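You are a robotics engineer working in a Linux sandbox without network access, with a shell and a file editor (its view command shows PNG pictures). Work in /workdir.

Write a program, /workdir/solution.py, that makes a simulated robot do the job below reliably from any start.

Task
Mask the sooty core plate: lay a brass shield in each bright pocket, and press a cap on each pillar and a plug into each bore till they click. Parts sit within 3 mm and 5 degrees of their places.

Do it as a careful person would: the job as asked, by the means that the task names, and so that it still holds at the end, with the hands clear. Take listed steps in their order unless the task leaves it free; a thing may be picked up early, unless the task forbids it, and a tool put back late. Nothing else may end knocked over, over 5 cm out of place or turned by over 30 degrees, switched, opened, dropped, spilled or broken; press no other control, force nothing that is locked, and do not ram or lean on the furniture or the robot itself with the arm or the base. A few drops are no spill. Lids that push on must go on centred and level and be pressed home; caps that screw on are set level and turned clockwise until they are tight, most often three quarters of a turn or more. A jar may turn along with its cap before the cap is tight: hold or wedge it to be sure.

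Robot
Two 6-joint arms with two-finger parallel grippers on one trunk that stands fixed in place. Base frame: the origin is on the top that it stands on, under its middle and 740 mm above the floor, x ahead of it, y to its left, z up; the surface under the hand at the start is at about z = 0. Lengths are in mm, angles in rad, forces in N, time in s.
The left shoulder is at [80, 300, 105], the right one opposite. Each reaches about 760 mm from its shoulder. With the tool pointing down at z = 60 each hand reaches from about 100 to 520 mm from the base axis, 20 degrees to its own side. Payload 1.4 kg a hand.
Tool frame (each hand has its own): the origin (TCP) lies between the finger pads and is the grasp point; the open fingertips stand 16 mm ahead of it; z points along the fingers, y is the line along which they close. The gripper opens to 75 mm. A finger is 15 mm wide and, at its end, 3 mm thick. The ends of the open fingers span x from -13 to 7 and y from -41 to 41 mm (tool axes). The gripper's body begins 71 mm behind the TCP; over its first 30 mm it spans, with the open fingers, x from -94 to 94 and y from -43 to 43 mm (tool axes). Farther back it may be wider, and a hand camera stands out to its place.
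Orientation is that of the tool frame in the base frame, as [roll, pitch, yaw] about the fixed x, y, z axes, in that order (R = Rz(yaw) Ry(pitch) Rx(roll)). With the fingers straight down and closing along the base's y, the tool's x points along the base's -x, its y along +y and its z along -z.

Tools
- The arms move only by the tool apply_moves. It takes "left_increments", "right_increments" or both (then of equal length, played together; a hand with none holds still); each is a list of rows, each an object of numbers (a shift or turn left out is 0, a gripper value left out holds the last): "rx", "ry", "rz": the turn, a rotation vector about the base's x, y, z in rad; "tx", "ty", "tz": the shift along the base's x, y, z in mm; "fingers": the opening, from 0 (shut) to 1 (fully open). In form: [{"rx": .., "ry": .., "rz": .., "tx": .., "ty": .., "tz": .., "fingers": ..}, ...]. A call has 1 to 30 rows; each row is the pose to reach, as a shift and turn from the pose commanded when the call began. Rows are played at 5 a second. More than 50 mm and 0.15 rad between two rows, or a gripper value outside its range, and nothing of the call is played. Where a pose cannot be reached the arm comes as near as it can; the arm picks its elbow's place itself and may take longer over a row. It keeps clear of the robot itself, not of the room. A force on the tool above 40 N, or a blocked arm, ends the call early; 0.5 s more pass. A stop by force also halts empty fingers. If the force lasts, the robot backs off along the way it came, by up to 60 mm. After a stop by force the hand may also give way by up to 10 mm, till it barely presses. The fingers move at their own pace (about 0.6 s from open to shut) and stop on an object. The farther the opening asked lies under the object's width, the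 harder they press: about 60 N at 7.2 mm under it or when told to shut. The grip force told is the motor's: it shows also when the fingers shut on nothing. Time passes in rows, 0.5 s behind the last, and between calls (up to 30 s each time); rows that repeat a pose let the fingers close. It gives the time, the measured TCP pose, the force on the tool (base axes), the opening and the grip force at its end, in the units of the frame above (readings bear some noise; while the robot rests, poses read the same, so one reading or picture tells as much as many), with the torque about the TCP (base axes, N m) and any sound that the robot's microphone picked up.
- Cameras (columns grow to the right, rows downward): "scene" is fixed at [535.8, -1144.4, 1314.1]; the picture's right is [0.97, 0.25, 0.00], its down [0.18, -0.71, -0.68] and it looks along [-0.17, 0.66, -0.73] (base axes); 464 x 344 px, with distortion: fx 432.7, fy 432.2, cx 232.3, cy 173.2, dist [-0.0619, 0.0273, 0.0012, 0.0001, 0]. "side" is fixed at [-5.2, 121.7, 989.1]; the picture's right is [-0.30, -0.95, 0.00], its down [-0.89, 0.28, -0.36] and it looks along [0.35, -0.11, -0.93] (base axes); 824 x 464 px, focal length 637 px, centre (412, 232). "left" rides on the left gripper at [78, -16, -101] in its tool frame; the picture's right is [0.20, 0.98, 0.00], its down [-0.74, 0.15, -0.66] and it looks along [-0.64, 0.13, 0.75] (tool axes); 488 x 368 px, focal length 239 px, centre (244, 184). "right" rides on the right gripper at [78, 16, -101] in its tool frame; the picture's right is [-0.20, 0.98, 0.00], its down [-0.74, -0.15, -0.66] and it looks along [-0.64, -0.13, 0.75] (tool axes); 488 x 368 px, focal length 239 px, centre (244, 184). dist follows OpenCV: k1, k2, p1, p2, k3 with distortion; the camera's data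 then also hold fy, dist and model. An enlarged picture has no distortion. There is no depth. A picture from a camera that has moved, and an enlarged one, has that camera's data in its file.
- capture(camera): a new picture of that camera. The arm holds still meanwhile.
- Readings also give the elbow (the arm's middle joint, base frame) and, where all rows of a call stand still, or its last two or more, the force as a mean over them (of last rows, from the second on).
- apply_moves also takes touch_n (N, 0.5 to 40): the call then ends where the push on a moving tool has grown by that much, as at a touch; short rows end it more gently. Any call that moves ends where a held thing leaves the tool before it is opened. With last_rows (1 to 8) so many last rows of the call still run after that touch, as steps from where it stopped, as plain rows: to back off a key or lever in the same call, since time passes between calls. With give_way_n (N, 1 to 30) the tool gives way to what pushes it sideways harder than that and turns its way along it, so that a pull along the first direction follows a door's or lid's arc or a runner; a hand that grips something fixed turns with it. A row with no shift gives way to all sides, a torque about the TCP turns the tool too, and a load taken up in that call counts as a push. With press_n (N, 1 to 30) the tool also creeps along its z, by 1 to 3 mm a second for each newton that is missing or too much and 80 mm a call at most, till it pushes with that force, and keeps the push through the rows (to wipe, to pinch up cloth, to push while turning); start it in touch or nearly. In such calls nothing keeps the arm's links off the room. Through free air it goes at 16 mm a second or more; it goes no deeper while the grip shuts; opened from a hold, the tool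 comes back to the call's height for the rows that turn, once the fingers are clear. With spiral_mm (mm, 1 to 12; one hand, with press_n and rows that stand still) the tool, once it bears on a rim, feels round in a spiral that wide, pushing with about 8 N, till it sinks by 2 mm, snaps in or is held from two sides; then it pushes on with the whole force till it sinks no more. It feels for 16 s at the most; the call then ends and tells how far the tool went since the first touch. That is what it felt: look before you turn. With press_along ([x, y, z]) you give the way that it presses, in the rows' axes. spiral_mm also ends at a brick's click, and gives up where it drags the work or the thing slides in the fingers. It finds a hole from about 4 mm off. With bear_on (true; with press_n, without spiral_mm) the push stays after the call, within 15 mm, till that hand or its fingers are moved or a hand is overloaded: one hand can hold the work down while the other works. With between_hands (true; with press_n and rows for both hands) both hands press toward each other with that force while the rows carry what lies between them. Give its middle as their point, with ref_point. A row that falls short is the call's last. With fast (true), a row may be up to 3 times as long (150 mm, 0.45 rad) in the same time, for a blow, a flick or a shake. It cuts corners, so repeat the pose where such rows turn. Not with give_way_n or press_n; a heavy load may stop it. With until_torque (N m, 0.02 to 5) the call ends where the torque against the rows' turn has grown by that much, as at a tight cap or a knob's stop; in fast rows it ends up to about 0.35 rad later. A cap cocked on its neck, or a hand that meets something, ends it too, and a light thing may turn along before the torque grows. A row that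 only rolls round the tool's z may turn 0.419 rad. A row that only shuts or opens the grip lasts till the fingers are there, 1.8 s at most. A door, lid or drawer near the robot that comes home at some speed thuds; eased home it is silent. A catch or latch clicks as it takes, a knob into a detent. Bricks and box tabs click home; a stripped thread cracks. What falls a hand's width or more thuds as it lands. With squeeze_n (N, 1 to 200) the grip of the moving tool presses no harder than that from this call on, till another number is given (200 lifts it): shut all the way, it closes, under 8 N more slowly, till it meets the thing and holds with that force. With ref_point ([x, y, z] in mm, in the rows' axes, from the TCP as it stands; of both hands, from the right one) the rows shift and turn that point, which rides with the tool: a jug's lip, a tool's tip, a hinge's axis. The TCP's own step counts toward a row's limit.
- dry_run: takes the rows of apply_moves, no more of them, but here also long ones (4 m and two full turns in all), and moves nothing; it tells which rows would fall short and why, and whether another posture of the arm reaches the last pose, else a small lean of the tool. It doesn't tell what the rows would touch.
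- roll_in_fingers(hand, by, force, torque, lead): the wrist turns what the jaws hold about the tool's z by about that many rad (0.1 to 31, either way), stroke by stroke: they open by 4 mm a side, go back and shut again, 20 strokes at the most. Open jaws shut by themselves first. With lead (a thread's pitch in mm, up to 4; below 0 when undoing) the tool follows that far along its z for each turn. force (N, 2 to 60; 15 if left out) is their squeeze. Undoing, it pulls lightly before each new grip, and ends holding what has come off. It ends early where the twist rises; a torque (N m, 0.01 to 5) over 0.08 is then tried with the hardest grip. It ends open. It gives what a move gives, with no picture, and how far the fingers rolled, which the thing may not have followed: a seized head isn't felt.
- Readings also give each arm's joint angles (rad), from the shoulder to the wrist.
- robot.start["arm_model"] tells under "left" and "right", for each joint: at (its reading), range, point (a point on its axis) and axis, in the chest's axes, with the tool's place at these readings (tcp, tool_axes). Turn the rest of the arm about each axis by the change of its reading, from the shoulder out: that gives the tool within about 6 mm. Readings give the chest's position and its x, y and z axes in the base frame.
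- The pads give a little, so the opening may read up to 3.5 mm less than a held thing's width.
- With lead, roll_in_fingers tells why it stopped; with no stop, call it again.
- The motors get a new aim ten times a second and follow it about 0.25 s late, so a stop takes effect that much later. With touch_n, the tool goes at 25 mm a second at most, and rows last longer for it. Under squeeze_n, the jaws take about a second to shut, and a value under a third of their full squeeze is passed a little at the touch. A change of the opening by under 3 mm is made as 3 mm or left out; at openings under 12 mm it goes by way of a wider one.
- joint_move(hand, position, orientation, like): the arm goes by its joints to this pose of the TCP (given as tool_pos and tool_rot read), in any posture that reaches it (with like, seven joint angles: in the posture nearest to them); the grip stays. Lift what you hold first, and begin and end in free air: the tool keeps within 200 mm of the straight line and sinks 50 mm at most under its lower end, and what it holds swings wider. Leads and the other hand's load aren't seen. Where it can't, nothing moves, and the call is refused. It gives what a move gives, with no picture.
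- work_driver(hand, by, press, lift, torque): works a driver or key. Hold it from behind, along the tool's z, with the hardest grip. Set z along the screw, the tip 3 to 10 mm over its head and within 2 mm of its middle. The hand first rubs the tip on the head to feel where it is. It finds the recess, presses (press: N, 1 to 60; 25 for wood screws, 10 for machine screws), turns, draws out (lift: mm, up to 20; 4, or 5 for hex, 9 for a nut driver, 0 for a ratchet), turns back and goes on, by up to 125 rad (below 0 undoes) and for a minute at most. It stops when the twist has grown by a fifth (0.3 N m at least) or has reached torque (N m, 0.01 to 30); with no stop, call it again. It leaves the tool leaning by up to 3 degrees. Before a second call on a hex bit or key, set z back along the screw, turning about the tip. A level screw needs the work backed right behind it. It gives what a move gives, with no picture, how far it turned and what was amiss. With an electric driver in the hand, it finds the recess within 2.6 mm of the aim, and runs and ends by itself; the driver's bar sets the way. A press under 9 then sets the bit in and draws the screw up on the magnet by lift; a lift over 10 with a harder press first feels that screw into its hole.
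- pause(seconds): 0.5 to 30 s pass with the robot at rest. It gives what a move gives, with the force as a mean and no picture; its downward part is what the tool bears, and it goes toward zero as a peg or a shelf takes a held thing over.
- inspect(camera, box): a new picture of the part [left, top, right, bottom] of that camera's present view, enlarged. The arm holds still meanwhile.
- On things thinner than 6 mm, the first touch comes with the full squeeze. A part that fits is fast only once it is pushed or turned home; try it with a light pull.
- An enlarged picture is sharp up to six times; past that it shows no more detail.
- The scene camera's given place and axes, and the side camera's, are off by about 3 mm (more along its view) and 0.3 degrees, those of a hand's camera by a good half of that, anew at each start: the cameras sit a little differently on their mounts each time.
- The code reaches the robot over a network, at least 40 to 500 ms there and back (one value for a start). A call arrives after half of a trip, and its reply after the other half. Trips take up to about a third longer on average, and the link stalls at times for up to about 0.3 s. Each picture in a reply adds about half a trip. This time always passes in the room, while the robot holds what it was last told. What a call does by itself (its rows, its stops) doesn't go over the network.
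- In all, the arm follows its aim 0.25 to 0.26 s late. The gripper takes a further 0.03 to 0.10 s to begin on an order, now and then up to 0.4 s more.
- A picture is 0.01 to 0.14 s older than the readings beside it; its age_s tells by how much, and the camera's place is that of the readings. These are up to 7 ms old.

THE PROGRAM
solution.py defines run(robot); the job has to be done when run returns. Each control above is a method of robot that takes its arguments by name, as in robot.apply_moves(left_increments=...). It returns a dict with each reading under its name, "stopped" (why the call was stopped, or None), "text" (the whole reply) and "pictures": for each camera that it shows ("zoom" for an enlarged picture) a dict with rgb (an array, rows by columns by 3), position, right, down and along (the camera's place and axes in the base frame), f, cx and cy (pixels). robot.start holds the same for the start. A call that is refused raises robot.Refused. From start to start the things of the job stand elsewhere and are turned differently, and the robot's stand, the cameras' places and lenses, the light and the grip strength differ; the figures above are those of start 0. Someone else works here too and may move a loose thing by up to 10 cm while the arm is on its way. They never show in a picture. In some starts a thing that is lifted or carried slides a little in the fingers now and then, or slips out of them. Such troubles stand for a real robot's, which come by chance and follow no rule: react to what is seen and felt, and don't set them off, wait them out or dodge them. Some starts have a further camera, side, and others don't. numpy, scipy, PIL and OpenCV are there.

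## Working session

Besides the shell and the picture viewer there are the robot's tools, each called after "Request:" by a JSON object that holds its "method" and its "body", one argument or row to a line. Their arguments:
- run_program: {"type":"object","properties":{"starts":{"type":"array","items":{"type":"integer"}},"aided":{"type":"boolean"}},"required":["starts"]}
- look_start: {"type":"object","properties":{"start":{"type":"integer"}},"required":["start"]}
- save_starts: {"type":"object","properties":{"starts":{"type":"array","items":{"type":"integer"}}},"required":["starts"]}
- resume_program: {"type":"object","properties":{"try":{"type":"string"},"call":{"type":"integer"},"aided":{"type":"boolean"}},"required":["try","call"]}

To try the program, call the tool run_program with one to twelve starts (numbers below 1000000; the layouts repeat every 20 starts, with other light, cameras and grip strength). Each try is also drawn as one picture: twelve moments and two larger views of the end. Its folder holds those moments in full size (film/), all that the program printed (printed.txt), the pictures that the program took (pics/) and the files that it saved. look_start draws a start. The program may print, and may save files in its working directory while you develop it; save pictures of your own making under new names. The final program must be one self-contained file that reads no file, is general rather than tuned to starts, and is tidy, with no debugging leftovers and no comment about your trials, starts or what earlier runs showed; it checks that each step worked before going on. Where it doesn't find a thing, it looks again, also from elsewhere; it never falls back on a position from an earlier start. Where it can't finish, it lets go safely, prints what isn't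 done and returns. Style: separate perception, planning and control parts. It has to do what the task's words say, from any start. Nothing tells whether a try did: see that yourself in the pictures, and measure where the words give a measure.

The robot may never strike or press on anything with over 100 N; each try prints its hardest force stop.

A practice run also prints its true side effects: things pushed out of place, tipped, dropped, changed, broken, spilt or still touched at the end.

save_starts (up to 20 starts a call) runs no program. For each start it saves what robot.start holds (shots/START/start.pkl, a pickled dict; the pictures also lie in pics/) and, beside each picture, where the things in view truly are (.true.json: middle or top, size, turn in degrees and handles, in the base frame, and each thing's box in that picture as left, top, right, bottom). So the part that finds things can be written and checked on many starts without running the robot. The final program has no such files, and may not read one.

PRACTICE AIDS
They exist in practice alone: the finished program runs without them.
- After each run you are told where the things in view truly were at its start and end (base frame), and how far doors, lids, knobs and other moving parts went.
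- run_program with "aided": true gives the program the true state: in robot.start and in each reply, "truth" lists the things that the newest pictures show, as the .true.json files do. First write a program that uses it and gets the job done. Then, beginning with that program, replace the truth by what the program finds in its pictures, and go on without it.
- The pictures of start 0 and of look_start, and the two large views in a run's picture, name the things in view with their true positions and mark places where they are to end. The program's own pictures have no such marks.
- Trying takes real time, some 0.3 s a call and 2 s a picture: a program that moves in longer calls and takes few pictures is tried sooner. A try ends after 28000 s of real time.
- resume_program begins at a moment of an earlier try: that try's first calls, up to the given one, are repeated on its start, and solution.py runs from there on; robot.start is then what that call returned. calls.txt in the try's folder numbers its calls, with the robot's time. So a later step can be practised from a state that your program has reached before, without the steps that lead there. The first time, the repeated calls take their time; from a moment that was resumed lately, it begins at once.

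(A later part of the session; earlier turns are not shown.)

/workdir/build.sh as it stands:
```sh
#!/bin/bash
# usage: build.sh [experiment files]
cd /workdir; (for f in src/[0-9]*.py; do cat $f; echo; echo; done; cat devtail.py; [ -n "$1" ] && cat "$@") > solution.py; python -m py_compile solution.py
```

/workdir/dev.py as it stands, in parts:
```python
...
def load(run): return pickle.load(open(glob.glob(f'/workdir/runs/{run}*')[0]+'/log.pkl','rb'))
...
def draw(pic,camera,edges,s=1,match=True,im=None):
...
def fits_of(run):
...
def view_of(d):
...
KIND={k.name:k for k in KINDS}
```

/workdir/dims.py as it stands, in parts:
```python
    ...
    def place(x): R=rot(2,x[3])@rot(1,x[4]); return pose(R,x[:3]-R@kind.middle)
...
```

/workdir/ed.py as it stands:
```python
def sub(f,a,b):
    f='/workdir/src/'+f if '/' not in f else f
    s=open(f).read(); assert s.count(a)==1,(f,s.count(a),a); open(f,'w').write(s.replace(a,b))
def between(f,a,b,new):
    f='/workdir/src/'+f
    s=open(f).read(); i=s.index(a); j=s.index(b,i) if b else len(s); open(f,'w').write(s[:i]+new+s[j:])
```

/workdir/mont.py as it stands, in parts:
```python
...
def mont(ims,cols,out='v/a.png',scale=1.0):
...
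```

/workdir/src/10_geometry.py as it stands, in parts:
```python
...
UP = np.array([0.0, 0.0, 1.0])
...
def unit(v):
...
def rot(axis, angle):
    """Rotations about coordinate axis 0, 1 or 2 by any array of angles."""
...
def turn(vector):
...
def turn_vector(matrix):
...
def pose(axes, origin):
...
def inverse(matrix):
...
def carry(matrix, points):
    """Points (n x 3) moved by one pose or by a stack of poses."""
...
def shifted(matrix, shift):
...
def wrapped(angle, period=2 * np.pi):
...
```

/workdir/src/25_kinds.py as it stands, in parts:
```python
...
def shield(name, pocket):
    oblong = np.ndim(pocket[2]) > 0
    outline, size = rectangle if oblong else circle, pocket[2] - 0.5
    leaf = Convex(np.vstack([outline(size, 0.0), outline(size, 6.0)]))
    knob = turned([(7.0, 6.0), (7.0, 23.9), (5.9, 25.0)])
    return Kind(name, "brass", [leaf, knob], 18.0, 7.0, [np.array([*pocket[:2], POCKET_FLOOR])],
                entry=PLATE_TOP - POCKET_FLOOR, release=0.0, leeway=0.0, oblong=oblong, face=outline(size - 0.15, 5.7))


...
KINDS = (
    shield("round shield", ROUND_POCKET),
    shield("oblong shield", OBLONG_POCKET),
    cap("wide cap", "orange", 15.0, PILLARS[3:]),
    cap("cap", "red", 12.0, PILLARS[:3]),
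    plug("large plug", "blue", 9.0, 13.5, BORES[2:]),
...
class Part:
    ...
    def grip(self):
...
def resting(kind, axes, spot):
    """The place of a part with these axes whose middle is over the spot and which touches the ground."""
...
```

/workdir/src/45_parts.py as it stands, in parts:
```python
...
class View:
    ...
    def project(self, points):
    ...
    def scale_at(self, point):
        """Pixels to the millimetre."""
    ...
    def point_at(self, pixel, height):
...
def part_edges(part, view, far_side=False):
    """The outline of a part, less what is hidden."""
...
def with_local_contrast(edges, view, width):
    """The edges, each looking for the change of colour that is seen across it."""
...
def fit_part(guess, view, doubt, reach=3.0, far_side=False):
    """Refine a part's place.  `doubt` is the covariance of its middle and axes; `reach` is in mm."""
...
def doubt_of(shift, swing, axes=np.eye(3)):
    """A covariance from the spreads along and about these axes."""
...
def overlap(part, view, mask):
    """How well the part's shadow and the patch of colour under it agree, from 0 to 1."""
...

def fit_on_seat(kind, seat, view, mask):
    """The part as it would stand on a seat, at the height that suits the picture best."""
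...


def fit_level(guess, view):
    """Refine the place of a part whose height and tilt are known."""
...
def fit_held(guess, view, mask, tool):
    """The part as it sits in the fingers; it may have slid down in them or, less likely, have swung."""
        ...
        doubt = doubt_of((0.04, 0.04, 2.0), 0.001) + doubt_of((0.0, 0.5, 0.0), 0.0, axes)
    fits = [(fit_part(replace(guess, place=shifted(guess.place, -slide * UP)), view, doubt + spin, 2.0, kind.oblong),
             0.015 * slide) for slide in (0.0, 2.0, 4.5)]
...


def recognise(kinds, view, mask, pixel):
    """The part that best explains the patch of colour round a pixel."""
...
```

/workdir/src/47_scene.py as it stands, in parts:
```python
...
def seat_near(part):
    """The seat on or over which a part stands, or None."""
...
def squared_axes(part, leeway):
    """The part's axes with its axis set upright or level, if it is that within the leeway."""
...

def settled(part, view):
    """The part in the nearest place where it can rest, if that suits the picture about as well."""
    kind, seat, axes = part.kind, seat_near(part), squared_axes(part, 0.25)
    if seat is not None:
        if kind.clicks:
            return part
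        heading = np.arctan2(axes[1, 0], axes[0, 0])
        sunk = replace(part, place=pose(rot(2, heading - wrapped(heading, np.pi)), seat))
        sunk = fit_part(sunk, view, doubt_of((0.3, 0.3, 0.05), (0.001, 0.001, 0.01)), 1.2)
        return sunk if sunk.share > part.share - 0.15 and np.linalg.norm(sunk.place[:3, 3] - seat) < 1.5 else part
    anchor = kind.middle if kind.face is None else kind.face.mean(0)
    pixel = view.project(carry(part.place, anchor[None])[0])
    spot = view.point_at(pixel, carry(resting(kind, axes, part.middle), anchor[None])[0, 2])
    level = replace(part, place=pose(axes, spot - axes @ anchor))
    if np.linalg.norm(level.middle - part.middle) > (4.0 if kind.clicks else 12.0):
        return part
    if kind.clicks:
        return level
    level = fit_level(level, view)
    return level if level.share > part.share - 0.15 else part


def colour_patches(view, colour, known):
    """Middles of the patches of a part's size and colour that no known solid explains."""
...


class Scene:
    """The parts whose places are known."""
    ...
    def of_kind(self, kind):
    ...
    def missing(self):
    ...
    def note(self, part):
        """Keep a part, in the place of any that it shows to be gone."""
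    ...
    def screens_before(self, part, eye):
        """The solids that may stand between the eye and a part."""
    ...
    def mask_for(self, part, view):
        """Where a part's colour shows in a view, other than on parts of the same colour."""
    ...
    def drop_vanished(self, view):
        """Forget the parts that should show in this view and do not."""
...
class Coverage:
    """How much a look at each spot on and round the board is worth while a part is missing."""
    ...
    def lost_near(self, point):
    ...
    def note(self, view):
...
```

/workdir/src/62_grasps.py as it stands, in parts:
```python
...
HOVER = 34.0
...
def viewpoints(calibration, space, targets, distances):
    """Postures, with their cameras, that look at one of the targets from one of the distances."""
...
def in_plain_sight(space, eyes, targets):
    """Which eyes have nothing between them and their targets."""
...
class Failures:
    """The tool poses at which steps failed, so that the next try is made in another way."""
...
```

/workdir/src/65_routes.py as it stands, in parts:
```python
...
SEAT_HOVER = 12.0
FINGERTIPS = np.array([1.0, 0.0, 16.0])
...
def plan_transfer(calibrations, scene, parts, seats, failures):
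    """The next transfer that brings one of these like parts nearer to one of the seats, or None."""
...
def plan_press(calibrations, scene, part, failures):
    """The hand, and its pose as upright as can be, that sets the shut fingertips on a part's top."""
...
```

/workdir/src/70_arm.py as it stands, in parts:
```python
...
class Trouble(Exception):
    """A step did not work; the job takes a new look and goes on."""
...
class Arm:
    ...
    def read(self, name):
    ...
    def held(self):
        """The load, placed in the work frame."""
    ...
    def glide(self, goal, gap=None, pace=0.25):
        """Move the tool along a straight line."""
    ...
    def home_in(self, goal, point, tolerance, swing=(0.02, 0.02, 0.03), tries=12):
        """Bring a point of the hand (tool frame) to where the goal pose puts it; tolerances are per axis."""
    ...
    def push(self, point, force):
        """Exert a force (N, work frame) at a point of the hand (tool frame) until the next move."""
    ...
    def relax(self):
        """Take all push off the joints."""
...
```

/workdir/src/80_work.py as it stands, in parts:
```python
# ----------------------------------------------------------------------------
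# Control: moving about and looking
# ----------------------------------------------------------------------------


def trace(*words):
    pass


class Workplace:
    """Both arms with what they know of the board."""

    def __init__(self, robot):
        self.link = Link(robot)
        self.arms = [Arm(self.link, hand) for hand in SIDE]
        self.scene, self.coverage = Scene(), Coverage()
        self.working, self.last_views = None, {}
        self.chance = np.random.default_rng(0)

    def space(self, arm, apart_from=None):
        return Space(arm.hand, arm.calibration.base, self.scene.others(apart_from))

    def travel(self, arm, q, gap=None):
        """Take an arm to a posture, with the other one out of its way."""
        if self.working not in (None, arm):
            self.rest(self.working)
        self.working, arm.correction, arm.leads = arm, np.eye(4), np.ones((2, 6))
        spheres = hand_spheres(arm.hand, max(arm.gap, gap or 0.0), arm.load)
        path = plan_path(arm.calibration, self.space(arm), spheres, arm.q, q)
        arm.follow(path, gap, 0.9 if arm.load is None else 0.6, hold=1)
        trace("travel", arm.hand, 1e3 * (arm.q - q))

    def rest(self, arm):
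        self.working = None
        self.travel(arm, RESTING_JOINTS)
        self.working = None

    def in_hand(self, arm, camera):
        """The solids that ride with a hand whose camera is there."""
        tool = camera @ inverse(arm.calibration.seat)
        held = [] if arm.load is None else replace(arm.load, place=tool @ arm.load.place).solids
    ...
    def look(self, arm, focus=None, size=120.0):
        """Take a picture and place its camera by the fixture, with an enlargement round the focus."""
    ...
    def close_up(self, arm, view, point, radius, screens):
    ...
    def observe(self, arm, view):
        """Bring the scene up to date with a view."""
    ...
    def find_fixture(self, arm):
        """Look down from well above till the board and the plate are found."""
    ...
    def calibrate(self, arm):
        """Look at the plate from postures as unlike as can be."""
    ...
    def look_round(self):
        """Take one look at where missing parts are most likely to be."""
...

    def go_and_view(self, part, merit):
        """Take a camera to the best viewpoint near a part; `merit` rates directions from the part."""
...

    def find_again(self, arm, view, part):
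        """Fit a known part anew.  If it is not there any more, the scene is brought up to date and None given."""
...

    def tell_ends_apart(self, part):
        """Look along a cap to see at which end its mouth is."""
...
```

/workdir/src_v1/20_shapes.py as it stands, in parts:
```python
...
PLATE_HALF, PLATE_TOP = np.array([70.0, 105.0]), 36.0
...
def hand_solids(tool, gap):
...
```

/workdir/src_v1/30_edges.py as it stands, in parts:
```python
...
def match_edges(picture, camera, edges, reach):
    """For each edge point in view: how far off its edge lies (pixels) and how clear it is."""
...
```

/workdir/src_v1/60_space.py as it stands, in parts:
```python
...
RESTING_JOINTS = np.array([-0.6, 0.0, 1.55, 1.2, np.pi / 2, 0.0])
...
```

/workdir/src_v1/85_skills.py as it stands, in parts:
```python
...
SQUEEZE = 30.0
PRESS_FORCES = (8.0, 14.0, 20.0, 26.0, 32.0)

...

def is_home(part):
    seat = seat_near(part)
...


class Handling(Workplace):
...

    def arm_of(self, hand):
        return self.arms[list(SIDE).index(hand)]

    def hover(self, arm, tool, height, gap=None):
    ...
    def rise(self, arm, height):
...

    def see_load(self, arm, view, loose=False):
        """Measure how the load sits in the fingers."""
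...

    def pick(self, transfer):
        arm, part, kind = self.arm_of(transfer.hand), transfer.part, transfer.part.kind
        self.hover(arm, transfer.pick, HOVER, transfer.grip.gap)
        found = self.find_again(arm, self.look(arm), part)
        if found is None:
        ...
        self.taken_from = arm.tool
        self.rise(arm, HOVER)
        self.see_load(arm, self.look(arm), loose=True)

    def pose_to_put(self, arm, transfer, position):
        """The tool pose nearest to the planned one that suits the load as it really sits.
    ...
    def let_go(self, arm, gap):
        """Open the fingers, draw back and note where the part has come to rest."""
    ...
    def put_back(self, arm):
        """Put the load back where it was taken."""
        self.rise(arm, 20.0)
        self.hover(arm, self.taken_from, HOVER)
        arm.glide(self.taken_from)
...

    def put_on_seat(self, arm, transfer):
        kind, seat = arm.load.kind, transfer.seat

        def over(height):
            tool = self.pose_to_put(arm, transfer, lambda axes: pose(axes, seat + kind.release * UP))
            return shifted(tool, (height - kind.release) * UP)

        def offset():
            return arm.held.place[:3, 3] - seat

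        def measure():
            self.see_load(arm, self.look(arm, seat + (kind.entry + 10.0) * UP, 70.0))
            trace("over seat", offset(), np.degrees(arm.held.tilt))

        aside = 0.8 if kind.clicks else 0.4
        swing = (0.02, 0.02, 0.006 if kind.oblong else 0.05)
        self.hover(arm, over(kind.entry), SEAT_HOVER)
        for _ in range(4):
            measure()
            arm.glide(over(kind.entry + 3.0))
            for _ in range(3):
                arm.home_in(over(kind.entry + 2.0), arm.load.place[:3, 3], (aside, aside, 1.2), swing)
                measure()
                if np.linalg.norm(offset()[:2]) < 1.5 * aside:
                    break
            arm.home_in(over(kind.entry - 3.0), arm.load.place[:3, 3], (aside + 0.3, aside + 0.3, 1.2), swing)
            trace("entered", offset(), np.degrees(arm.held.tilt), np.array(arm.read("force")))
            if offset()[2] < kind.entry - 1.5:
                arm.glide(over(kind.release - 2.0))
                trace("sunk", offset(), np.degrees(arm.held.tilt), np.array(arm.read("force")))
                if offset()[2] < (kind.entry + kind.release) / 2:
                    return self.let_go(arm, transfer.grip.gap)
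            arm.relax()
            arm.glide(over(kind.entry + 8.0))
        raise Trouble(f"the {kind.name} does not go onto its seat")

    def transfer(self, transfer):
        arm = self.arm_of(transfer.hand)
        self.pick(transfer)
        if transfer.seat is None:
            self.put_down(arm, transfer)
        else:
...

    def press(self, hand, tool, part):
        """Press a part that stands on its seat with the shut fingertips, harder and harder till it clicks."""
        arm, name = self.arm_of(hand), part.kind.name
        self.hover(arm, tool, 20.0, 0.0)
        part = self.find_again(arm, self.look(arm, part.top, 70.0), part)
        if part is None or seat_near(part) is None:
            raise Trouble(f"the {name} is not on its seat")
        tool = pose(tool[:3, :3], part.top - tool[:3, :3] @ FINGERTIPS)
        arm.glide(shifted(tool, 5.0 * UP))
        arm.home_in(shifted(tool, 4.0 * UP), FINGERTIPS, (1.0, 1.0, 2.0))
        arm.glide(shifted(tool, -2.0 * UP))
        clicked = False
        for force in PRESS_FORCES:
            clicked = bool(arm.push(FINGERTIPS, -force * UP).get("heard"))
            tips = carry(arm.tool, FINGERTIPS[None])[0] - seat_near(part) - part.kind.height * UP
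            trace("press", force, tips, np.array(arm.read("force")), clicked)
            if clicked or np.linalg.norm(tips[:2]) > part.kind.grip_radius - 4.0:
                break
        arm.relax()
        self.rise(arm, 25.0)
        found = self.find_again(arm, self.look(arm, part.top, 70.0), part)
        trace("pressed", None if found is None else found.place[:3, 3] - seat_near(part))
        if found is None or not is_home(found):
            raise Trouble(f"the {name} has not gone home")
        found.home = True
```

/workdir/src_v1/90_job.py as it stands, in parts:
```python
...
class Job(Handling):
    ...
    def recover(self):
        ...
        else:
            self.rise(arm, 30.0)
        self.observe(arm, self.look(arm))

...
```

```bash
cd /workdir; python - <<'EOF'
from ed import *
f='85_skills.py'
sub(f,"PRESS_FORCES = (8.0, 14.0, 20.0, 26.0, 32.0)","PRESS_FORCES = (9.0, 15.0, 21.0, 26.0, 31.0, 35.0)")
between(f,'def is_home','    def arm_of','''def is_home(part, margin):
    seat = seat_near(part)
    return seat is not None and part.place[2, 3] - seat[2] < margin and part.tilt < 0.08


class Handling(Workplace):
    """The workplace with the skills that handle parts."""

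    def __init__(self, robot):
        super().__init__(robot)
        self.taken_from, self.attempt, self.clicked_at = None, None, set()

''')
between(f,'    def see_load','    def pick','''    def see_load(self, arm, view, lifted=True):
        """Measure how the load sits in the fingers, unless something stands in the way."""
        tool = view.camera @ inverse(arm.calibration.seat)
        guess = replace(arm.load, place=tool @ arm.load.place)
        screens = hand_solids(tool, arm.gap) + self.scene.screens_before(guess, view.eye)
        near = self.close_up(arm, view, guess.middle, guess.kind.radius + 2.0, screens)
        if len(part_edges(guess, near)) < 30:
            trace("load hidden")
            return
        mask = self.scene.mask_for(guess, near)
        if lifted:
            found = fit_held(guess, near, mask, tool)
        else:
            ground = arm.load.ground - guess.place[2, 3]
            found = fit_level(replace(guess, place=pose(squared_axes(guess, 0.2), guess.place[:3, 3] + ground * UP)), near)
        agreement = overlap(found, near, mask)
        trace("load", (found.middle - guess.middle) @ tool[:3, :3], np.degrees(turn_vector(found.place[:3, :3] @ guess.place[:3, :3].T)) @ tool[:3, :3], found.share, agreement, "gap", arm.gap)
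        if found.share < 0.3 or agreement < 0.65:
            raise Trouble(f"the {guess.kind.name} does not show in the fingers as it should")
        arm.load = replace(found, place=inverse(tool) @ found.place)

''')
sub(f,'''    def see_load(self, arm, view, lifted=True):
        """Measure how the load sits in the fingers, unless something stands in the way."""''','''    def see_load(self, arm, view, ground=None):
        """Measure how the load sits in the fingers; give the height of the ground if it still stands there."""''')
sub(f,'''        if lifted:
            found = fit_held(guess, near, mask, tool)
        else:
            ground = arm.load.ground - guess.place[2, 3]
            found = fit_level(replace(guess, place=pose(squared_axes(guess, 0.2), guess.place[:3, 3] + ground * UP)), near)
''','''        if ground is None:
            found = fit_held(guess, near, mask, tool)
        else:
            found = fit_level(replace(guess, place=pose(squared_axes(guess, 0.2), (*guess.place[:2, 3], ground))), near)
''')
sub(f,'''        self.hover(arm, transfer.pick, HOVER, transfer.grip.gap)
''','''        self.attempt = (arm.hand, transfer.pick)
        self.hover(arm, transfer.pick, HOVER, transfer.grip.gap)
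''')
sub(f,'''        self.rise(arm, HOVER)
        self.see_load(arm, self.look(arm), loose=True)
''','''        if not kind.clicks and found.tilt < 0.02:
            self.see_load(arm, self.look(arm), found.place[2, 3])
        self.rise(arm, HOVER)
        self.see_load(arm, self.look(arm))
''')
sub(f,"        self.rise(arm, 20.0)\n","        self.rise(arm, 30.0)\n")
between(f,'    def put_on_seat','    def transfer','''    def put_on_seat(self, arm, transfer):
        """Bring the load over its seat by sight, feel it in and let it go there."""
        kind, seat = arm.load.kind, transfer.seat
        aside = 0.8 if kind.clicks else 0.45
        swing = (0.025, 0.025, 0.008 if kind.oblong else 0.06)

        def over(aim, height):
            tool = self.pose_to_put(arm, transfer, lambda axes: pose(axes, aim + kind.release * UP))
            return shifted(tool, (height - kind.release) * UP)

        def foot():
            return arm.held.place[:3, 3]

        def measure():
            view = self.look(arm, seat + (kind.entry + 10.0) * UP, 70.0)
            self.see_load(arm, view)
            trace("over seat", foot() - seat, np.degrees(arm.held.tilt))
            return view

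        def line_up(aim):
            arm.glide(over(aim, kind.entry + 3.0))
            for _ in range(2):
                arm.home_in(over(aim, kind.entry + 3.0), arm.load.place[:3, 3], (aside, aside, 2.0), swing, tries=7)
                measure()
                if np.linalg.norm((foot() - aim)[:2]) < 2.0 * aside:
                    break

        def sinks(aim):
            for _ in range(10):
                arm.home_in(over(aim, kind.entry - 3.5), arm.load.place[:3, 3], (aside, aside, 1.2), swing, tries=1)
                if foot()[2] < seat[2] + kind.entry - 2.2:
                    trace("entered", foot() - seat, np.degrees(arm.held.tilt), np.array(arm.read("force")))
                    arm.glide(over(aim, kind.release - 2.0))
                    trace("sunk", foot() - seat, np.degrees(arm.held.tilt), np.array(arm.read("force")))
                    return foot()[2] < seat[2] + (kind.entry + kind.release) / 2
            trace("blocked", foot() - seat, np.degrees(arm.held.tilt), np.array(arm.read("force")))
            return False

        self.hover(arm, over(seat, kind.entry), SEAT_HOVER)
        along_sight = unit((seat - measure().eye) * (1.0, 1.0, 0.0))
        for bias in (0.0, 2.0, -2.0, 0.0, 4.0, -4.0):
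            aim = seat + bias * aside * along_sight
            line_up(aim)
            if sinks(aim):
                self.let_go(arm, transfer.grip.gap)
                return
            arm.relax()
            arm.leads[:] = 1.0
            arm.glide(over(aim, kind.entry + 8.0))
        raise Trouble(f"the {kind.name} does not go onto its seat")

''')
sub(f,'''        self.pick(transfer)
''','''        self.pick(transfer)
        self.attempt = (arm.hand, transfer.put)
''')
between(f,'    def press',None,'''    def press(self, hand, tool, part):
        """Press a part that stands on its seat with the shut fingertips, harder and harder till it clicks."""
        arm, name = self.arm_of(hand), part.kind.name
        self.attempt = (hand, tool)
        self.hover(arm, tool, 20.0, 0.0)
        part = self.find_again(arm, self.look(arm, part.top, 70.0), part)
        if part is None or seat_near(part) is None:
            raise Trouble(f"the {name} is not on its seat")
        seat, clicks = seat_near(part), self.link.clicks
        tool = pose(tool[:3, :3], part.top - tool[:3, :3] @ FINGERTIPS)
        arm.glide(shifted(tool, 5.0 * UP))
        arm.home_in(shifted(tool, 4.0 * UP), FINGERTIPS, (1.0, 1.0, 2.0), tries=8)
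        arm.glide(shifted(tool, -2.0 * UP))
        for force in PRESS_FORCES:
            arm.push(FINGERTIPS, -force * UP)
            drift = carry(arm.tool, FINGERTIPS[None])[0] - seat - part.kind.height * UP
            trace("press", force, drift, np.array(arm.read("force")))
            if self.link.clicks > clicks or np.linalg.norm(drift[:2]) > part.kind.grip_radius - 4.0:
                break
        arm.relax()
        if self.link.clicks > clicks:
            self.clicked_at.add(tuple(seat))
        self.rise(arm, 25.0)
        found = self.find_again(arm, self.look(arm, part.top, 70.0), part)
        trace("pressed", None if found is None else found.place[:3, 3] - seat)
        clicked = tuple(seat) in self.clicked_at
        if found is None or not (clicked or force == PRESS_FORCES[-1]) or not is_home(found, 2.0 if clicked else 0.7):
            raise Trouble(f"the {name} has not gone home")
        found.home = True
''')
open('src/90_job.py','w').write('''# ----------------------------------------------------------------------------
# The job
# ----------------------------------------------------------------------------

STAGES = (KINDS[:2], KINDS[2:4], KINDS[4:])
MOST_SETBACKS = 10
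MOST_STEPS = 160


class Job(Handling):
    """Works through the shields, the caps and the plugs, one checked step at a time."""

    def __init__(self, robot):
        super().__init__(robot)
        self.failures, self.setbacks = Failures(), dict.fromkeys(KINDS, 0)
        self.kind, self.checked = None, False

    @property
    def calibrations(self):
        return [arm.calibration for arm in self.arms]

    def left_to_do(self, kind):
        return len(kind.seats) - sum(part.home for part in self.scene.of_kind(kind))

    def search(self, kinds):
        for _ in range(10):
            if not any(kind in kinds for kind in self.scene.missing()):
                return
            trace("search")
            self.look_round()

    def advance(self, kind):
        """Take one step with a part of this kind."""
        self.search([kind])
        parts = [part for part in self.scene.of_kind(kind) if not part.home]
        if not parts:
            self.coverage = Coverage()
            raise Trouble(f"a {kind.name} is nowhere to be seen")
        for part in parts:
            if not kind.clicks and is_home(part, 1.6):
                part.home = True
                return
            if not part.end_known:
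                self.tell_ends_apart(part)
                return
            if kind.clicks and seat_near(part) is not None:
                cost, hand, tool = plan_press(self.calibrations, self.scene, part, self.failures)
                if np.isfinite(cost):
                    trace("PRESS", kind.name, hand, cost, np.degrees(np.arcsin(-tool[2, 0])))
                    self.press(hand, tool, part)
                    return
        taken = [seat_near(part) for part in self.scene.of_kind(kind) if part.home]
        seats = [seat for seat in kind.seats if not any(seat is other for other in taken)]
        transfer = plan_transfer(self.calibrations, self.scene, parts, seats, self.failures)
        if transfer is None:
            self.look_closely(parts[self.setbacks[kind] % len(parts)])
            raise Trouble(f"no hand gets at the {kind.name}")
        trace("TRANSFER", kind.name, transfer.hand, transfer.cost, "from", transfer.part.middle, np.degrees(transfer.part.tilt), "lean", np.degrees(np.arcsin(-transfer.pick[2, 0])), np.degrees(np.arcsin(-transfer.put[2, 0])), "to", transfer.seat, transfer.put[:3, 3], "endwise" * bool(transfer.grip.cost))
        self.transfer(transfer)

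    def next_kind(self):
        """The kind to work on: of the earliest stage, and of that the one with the fewest setbacks."""
        for kinds in STAGES:
            kinds = [kind for kind in kinds if self.left_to_do(kind) and self.setbacks[kind] < MOST_SETBACKS]
            if kinds:
                return min(kinds, key=lambda kind: self.setbacks[kind] // 3)
        return None

    def check_all(self):
        """Look over the plate; a part that is gone from its seat is to be done anew."""
        _, view = self.go_and_view(PLATE_TOP * UP, lambda sight: 4.0 * sight[:, 2])
        self.scene.drop_vanished(view)

    def step(self):
        """Take the next step of the job.  False if there is none to take."""
        for arm in self.arms:
            if arm not in self.last_views:
                self.find_fixture(arm)
                self.calibrate(arm)
                if arm is self.arms[-1]:
                    self.search(KINDS)
        self.kind = self.next_kind()
        if self.kind is not None:
            self.checked, undone = False, self.left_to_do(self.kind)
            self.advance(self.kind)
            if self.left_to_do(self.kind) < undone:
                self.setbacks[self.kind] = 0
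        elif self.checked:
            return False
        else:
            self.checked = True
            self.check_all()
        return True

    def recover(self):
        """After a step that failed: empty the hand, get clear and look again."""
        arm = self.working
        if arm not in self.last_views:
            return
        arm.relax()
        if arm.load is not None and arm.gap < arm.load.kind.grip_radius:
            self.coverage.lost_near(arm.held.middle)
            arm.load = None
        if arm.load is not None:
            self.put_back(arm)
        else:
            self.rise(arm, 30.0)
        self.observe(arm, self.look(arm))

    def withdraw(self):
        """Leave the hand that worked last empty and clear of the board."""
        for _ in range(3):
            try:
                if self.working in self.last_views:
                    if self.working.load is not None:
                        self.recover()
                    self.rest(self.working)
                return
            except Trouble as trouble:
                trace("TROUBLE", trouble)

    def do(self):
        in_a_row = 0
        for _ in range(MOST_STEPS):
            self.attempt = None
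            try:
                if in_a_row:
                    self.recover()
                if not self.step():
                    break
                in_a_row = 0
            except Trouble as trouble:
                trace("TROUBLE", trouble)
                in_a_row += 1
                if self.attempt is not None:
                    self.failures.note(*self.attempt)
                if self.kind is not None:
                    self.setbacks[self.kind] += 1
                if in_a_row > (3 if self.kind is None else 3 * MOST_SETBACKS):
                    break
        self.withdraw()


def run(robot):
    job = Job(robot)
    job.do()
    undone = [f"{job.left_to_do(kind)} x {kind.name}" for kind in KINDS if job.left_to_do(kind)]
    print("Not done: " + ", ".join(undone) if undone else "All ten parts are seated.")
''')
f='80_work.py'
between(f,'    def go_and_view','    def find_again','''    def go_and_view(self, target, merit, part=None):
        """Take a camera to the best viewpoint near a target; `merit` rates directions from the target."""
        choices = []
        for arm in self.arms:
            q, cameras = viewpoints(arm.calibration, self.space(arm), [target], (190.0, 250.0, 320.0))
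            if len(q):
                sight = cameras[:, :3, 3] - target
                scores = (merit(unit(sight)) + 2.0 * in_plain_sight(self.space(arm, part), cameras[:, :3, 3], target)
                          - np.linalg.norm(sight, axis=1) / 500.0 - 0.1 * abs(q - arm.q).max(1)
                          - 0.3 * (arm is not self.working) + 0.15 * self.chance.random(len(q)))
                choices.append((scores.max(), arm, q[np.argmax(scores)]))
        if not choices:
            raise Trouble("no camera gets near enough")
        _, arm, q = max(choices, key=lambda choice: choice[0])
        self.travel(arm, q, 0.0)
        return arm, self.look(arm)

''')
between(f,'    def tell_ends_apart',None,'''    def look_closely(self, part):
        """Look at a part from a side chosen by chance."""
        side = unit(np.append(self.chance.normal(size=2), 2.0))
        self.find_again(*self.go_and_view(part.middle, lambda sight: 3.0 * sight @ side, part), part)

    def tell_ends_apart(self, part):
        """Look along a cap to see at which end its mouth is."""
        arm, view = self.go_and_view(part.middle, lambda sight: 3.0 * np.minimum(abs(sight @ part.place[:3, 2]), 0.7), part)
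        found = self.find_again(arm, view, part)
        if found is not None and not found.end_known:
            raise Trouble(f"the mouth of the {part.kind.name} does not show")
''')
sub(f,'''        self.working = None
        self.travel(arm, RESTING_JOINTS)
        self.working = None
''','''        self.travel(arm, RESTING_JOINTS)
        self.working = None
''')
EOF
./build.sh; cat plan_test.py | head -30; cat > ld1.py <<'EOF'
from dev import *
np.set_printoptions(precision=2,suppress=True,linewidth=200)
sc=Scene()
for d in fits_of(sys.argv[1]):
    if 'shield' not in d['kind'] and not (120<d['pic']<130): continue
    v=view_of(d); k=KIND[d['kind']]; g=Part(k,d['guess']); m=sc.mask_for(g,v)
    if d['who'][0]=='f':
        f=fit_part(g,v,doubt_of(4.,.15),4.); seat=seat_near(g)
        if seat is not None: f=max(f,fit_on_seat(k,seat,v,m),key=lambda x:x.share+overlap(x,v,m)+.08*(x is not f))
        s=settled(f,v); print(d['pic'],k.name,f.place[:3,3],'%.1f %.2f ->'%(np.degrees(f.tilt),f.share),s.place[:3,3],'%.1f %.2f'%(np.degrees(s.tilt),s.share))
    else:
        tool=np.eye(4); tool[:3,1]=v.camera[:3,0]; tool[:3,2]=unit(np.cross(np.cross(tool[:3,1],-UP),tool[:3,1])); tool[:3,0]=np.cross(tool[:3,1],tool[:3,2])
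        f=fit_held(g,v,m,tool); print(d['pic'],'  held',f.middle-g.middle,'%.1f %.2f %.2f'%(np.degrees(f.tilt),f.share,overlap(f,v,m)))
EOF
python ld1.py 011_start0
```

```text
from dev import *
import json,re
def cals(px,py):
    out=[]
    D=pickle.load(open('runs/009_start1/scene.pkl','rb'))[1]
    for h,seat,base,vals in D:
        c=Calibration(h,seat,pose(np.eye(3),(-px,-py,0))); out.append(c)
    return out
names={'large bore plug':4,'oblong shield':1,'pillar cap':3,'round shield':0,'small bore plug':5,'wide pillar cap':2}
def scene_of(n,rng):
    txt=open('layouts.txt').read().split('== ')[1:][n].split('\n')[1:]
    items=[]
    for l in txt:
        m=re.match(r'\s+(.*?) \[(.*?)\] (\[.*?\]|None) (\S+) (\S+)',l)
        if m: items.append((m.group(1),np.array([float(x) for x in m.group(2).split(',')]),m.group(4),m.group(5)))
    pc=[c for nm,c,_,_ in items if 'plate' in nm][0]*[1,1,0]
    sc=Scene()
    for nm,c,yaw,tilt in items:
        if nm in names:
            k=KINDS[names[nm]]; t=np.radians(float(tilt)); h=rng.uniform(0,6.3) if abs(t-np.pi/2)<.1 or t==0 else 0
            ax=rot(2,h)@rot(1,t); sc.parts.append(Part(k,pose(ax,c-pc-ax@k.middle)))
    return sc,pc
def lean(T): return np.degrees(np.arcsin(-T[2,0]))
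if __name__=='__main__':
  for n in map(int,sys.argv[1:]):
    rng=np.random.default_rng(n); sc,pc=scene_of(n,rng); C=cals(*pc[:2]); t0=time.time(); out=[]; N=0
    for kind in KINDS:
        for it in range(12):
            parts=[p for p in sc.of_kind(kind) if not p.home]
            seats=[s for s in kind.seats if tuple(s[:2]) not in sc.filled()]
28 round shield [-95.39 259.9   14.9 ] 2.1 0.94 -> [-95.39 259.9   14.9 ] 2.1 0.94
30   held [-2.31  0.32 -0.25] 3.8 0.94 0.95
33   held [ 2.13  1.71 -2.88] 10.3 0.78 0.92
36   held [ 1.69  1.04 -0.28] 8.7 0.79 0.99
39   held [ 2.01  0.97 -0.09] 9.5 0.78 0.95
42   held [2.11 1.1  0.36] 9.2 0.73 0.98
44 round shield [ -0.36 -27.85  30.93] 4.9 0.80 -> [  0.21 -27.82  29.99] 0.0 0.85
46 oblong shield [  48.57 -301.16   12.54] 0.5 0.77 -> [  48.93 -301.24   12.  ] 0.0 0.95
48   held [-0.13 -0.85  1.56] 0.6 0.89 0.94
51   held [-0.17 -0.19  0.17] 1.4 0.92 0.92
54   held [-0.1  -0.12  0.86] 0.6 0.87 0.96
56 oblong shield [  47.71 -300.42   12.52] 0.7 0.79 -> [  48.03 -300.48   12.  ] 0.0 0.95
59 oblong shield [  47.21 -300.73   11.76] 1.0 0.77 -> [  47.07 -300.68   12.  ] 0.0 0.78
61   held [-4.97  0.37  7.04] 6.5 0.95 0.91
63 oblong shield [  45.19 -302.69   12.07] 0.8 0.91 -> [  45.21 -302.7    12.  ] 0.0 0.92
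66 oblong shield [  44.99 -302.7    13.42] 1.7 0.97 -> [  44.99 -302.7    13.42] 1.7 0.97
68   held [-1.33  0.14  1.13] 1.7 0.98 0.91
71   held [ 0.28  0.09 -2.01] 1.3 0.96 0.97
74   held [0.4  0.14 0.12] 0.3 0.86 0.97
77   held [-0.13 -0.04  0.64] 0.8 0.71 0.96
79 oblong shield [ 0.6  26.91 29.56] 2.0 0.79 -> [ 0.6  26.91 29.56] 2.0 0.79
122   held [-0.43  0.2   0.18] 88.9 0.87 0.81
125   held [ 0.01  0.06 -2.56] 0.6 0.87 0.80
127 cap [135.29  60.23  23.5 ] 88.9 0.72 -> [135.08  60.37  23.99] 90.0 0.72
```

```bash
cd /workdir; python - <<'EOF'
from ed import *
sub('25_kinds.py',"face=outline(size - 0.15, 5.7))","face=outline(size - 0.2 * oblong, 5.7))")
between('45_parts.py','    fits = [(fit_part(replace(guess, place=shifted','def recognise','''    fits = [fit_part(replace(guess, place=shifted(guess.place, -slide * UP)), view, doubt + spin, 2.0, kind.oblong)
            for slide in (0.0, 2.0, 4.5)]
    merits = [fit.share + overlap(fit, view, mask) - 0.03 * i for i, fit in enumerate(fits)]
    if max(merits) < 1.35:
        fits.append(fit_part(guess, view, doubt_of((6.0, 1.0, 6.0), (0.01, 0.3, 0.01), axes) + spin, 7.0))
        merits.append(fits[-1].share + overlap(fits[-1], view, mask) - 0.2)
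    return fits[np.argmax(merits)]


''')
between('47_scene.py','def settled(','def colour_patches','''def settled(part, view):
    """The part lying flat on the ground or in its pocket, if it is seen to be nearly so."""
    kind, seat, axes = part.kind, seat_near(part), squared_axes(part, 0.15)
    if seat is not None:
        if kind.clicks:
            return part
        heading = np.arctan2(axes[1, 0], axes[0, 0])
        sunk = replace(part, place=pose(rot(2, heading - wrapped(heading, np.pi)), seat))
        sunk = fit_part(sunk, view, doubt_of((0.3, 0.3, 0.05), (0.001, 0.001, 0.01)), 1.2)
        return sunk if sunk.share > part.share - 0.15 and np.linalg.norm(sunk.place[:3, 3] - seat) < 1.5 else part
    anchor = kind.middle if kind.clicks else kind.face.mean(0)
    pixel = view.project(carry(part.place, anchor[None])[0])
    spot = view.point_at(pixel, carry(resting(kind, axes, part.middle), anchor[None])[0, 2])
    level = replace(part, place=pose(axes, spot - axes @ anchor))
    if np.linalg.norm(level.middle - part.middle) > (5.0 if kind.clicks else 10.0):
        return part
    return fit_level(level, view) if not kind.clicks and level.tilt < 0.01 else level


''')
EOF
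./build.sh; python ld1.py 011_start0 | grep -v held
```

```text
28 round shield [-94.98 260.06  13.66] 2.2 0.93 -> [-94.31 260.37  12.  ] 0.0 0.78
44 round shield [ -0.7  -28.08  29.77] 4.6 0.76 -> [ -0.7  -28.08  29.77] 4.6 0.76
46 oblong shield [  48.42 -301.14   12.86] 0.4 0.77 -> [  49.   -301.26   12.  ] 0.0 0.96
56 oblong shield [  47.55 -300.4    12.87] 0.6 0.79 -> [  48.09 -300.49   12.  ] 0.0 0.96
59 oblong shield [  47.09 -300.68   12.12] 0.8 0.77 -> [  47.09 -300.73   12.  ] 0.0 0.78
63 oblong shield [  45.11 -302.66   12.42] 0.6 0.91 -> [  45.23 -302.73   12.  ] 0.0 0.90
66 oblong shield [  44.86 -302.63   13.73] 1.6 0.97 -> [  45.45 -303.3    12.  ] 0.0 0.73
79 oblong shield [ 0.58 26.97 29.74] 2.2 0.84 -> [ 0.58 26.97 29.74] 2.2 0.84
127 cap [135.29  60.23  23.5 ] 88.9 0.72 -> [135.08  60.37  23.99] 90.0 0.72
```

```bash
cd /workdir; cat > sh3.py <<'EOF'
from dev import *
np.set_printoptions(precision=2,suppress=True,linewidth=200)
ims=[]
for d in fits_of(sys.argv[1]):
    if 'shield' not in d['kind'] or d['who'][0]!='f': continue
    v=view_of(d); k=KIND[d['kind']]; g=Part(k,d['guess']); seat=seat_near(g)
    if seat is None: continue
    for dz,tl in ((0,0),(3,.14),(3,-.14),(6,0)):
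        s=fit_part(Part(k,pose(turn(v.camera[:3,0]*tl*[1,1,0]),seat+dz*UP)),v,doubt_of((.3,.3,.05),(.001,.001,.01)),1.2)
        print(d['pic'],dz,tl,s.place[:3,3]-seat,'%.2f'%s.share)
        if dz==0:
            c=v.project(s.middle); im=draw(v.picture,v.camera,with_local_contrast(part_edges(s,v),v,3),3)
            x,y=(3*c).astype(int); ims.append(im[max(y-400,0):y+330,max(x-380,0):x+380])
mont(ims,2)
EOF
python sh3.py 011_start0
```

```text
44 0 0 [ 0.07  0.17 -0.01] 0.60
44 3 0.14 [-0.01  0.11  3.  ] 0.43
44 3 -0.14 [-0.44 -0.13  3.  ] 0.48
44 6 0 [0.19 0.19 6.  ] 0.17
79 0 0 [ 0.38 -0.07  0.  ] 0.55
79 3 0.14 [-0.41  0.37  2.99] 0.30
79 3 -0.14 [-0.18 -0.05  3.  ] 0.35
79 6 0 [-0.32  0.01  6.  ] 0.21
```

View /workdir/v/a.png

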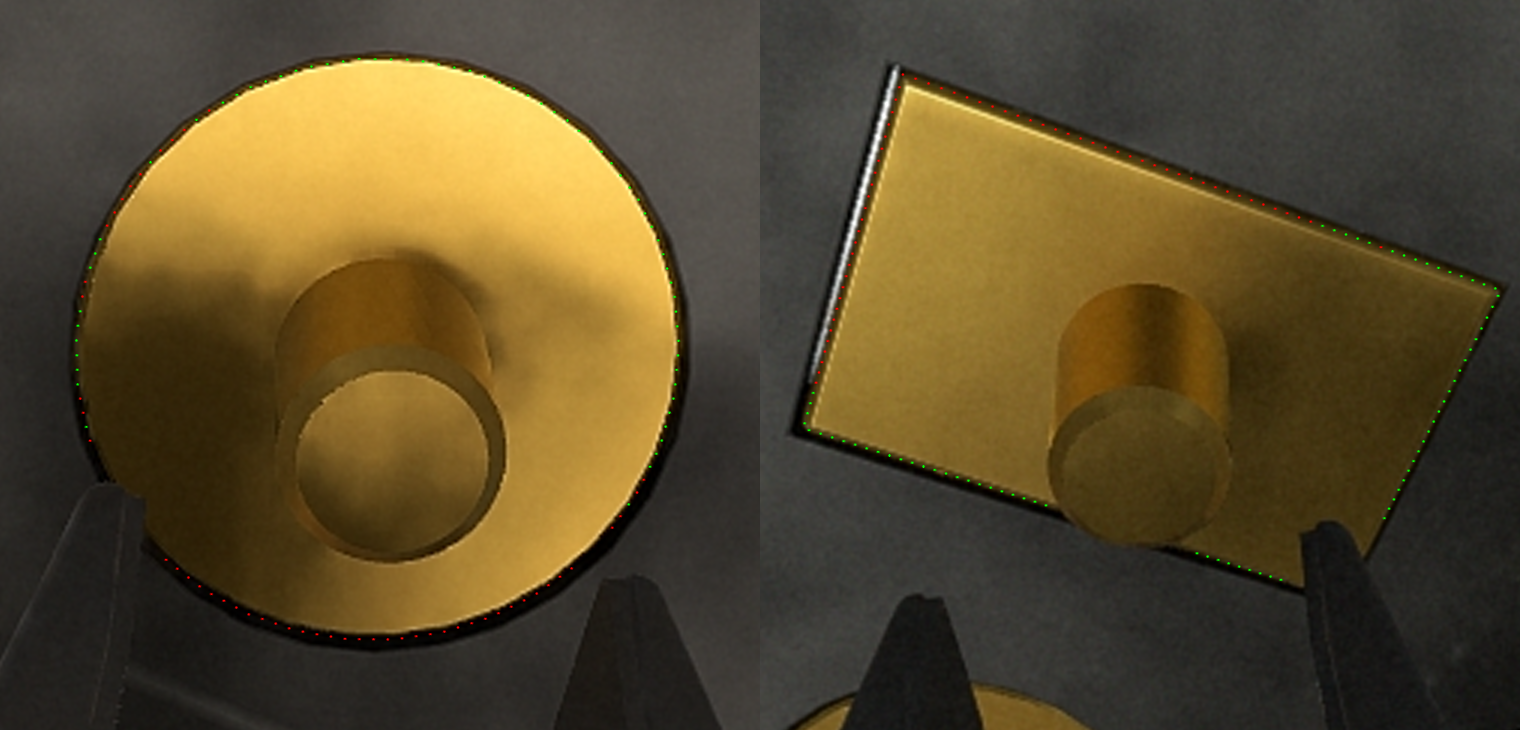

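```bash
cd /workdir; python - <<'EOF'
from ed import *
sub('45_parts.py','def fit_on_seat(','''def edges_met(part, view, tolerance):
    """The share of a part's outline that has an edge of the picture within the tolerance (mm)."""
    reach = int(tolerance * view.scale_at(part.middle)) + 1
    clear = match_edges(view.picture, view.camera, part_edges(part, view), reach)[3]
    return np.sum(clear > 0.3) / max(len(clear), 12)


def fit_on_seat(''')
sub('47_scene.py',"return sunk if sunk.share > part.share - 0.15 and np.linalg.norm(sunk.place[:3, 3] - seat) < 1.5 else part",
"fits = edges_met(sunk, view, 0.7) > edges_met(part, view, 0.7) - 0.12\n        return sunk if fits and np.linalg.norm(sunk.place[:3, 3] - seat) < 1.5 else part")
EOF
sed -i "s/'%.2f'%s.share)/'%.2f %.2f'%(s.share,edges_met(s,v,.7)))/" sh3.py; python sh3.py 011_start0; ./build.sh
```

```text
44 0 0 [ 0.07  0.17 -0.01] 0.60 1.00
44 3 0.14 [-0.01  0.11  3.  ] 0.43 0.72
44 3 -0.14 [-0.44 -0.13  3.  ] 0.48 0.78
44 6 0 [0.19 0.19 6.  ] 0.17 0.58
79 0 0 [ 0.38 -0.07  0.  ] 0.55 0.96
79 3 0.14 [-0.41  0.37  2.99] 0.30 0.62
79 3 -0.14 [-0.18 -0.05  3.  ] 0.35 0.86
79 6 0 [-0.32  0.01  6.  ] 0.21 0.38
```

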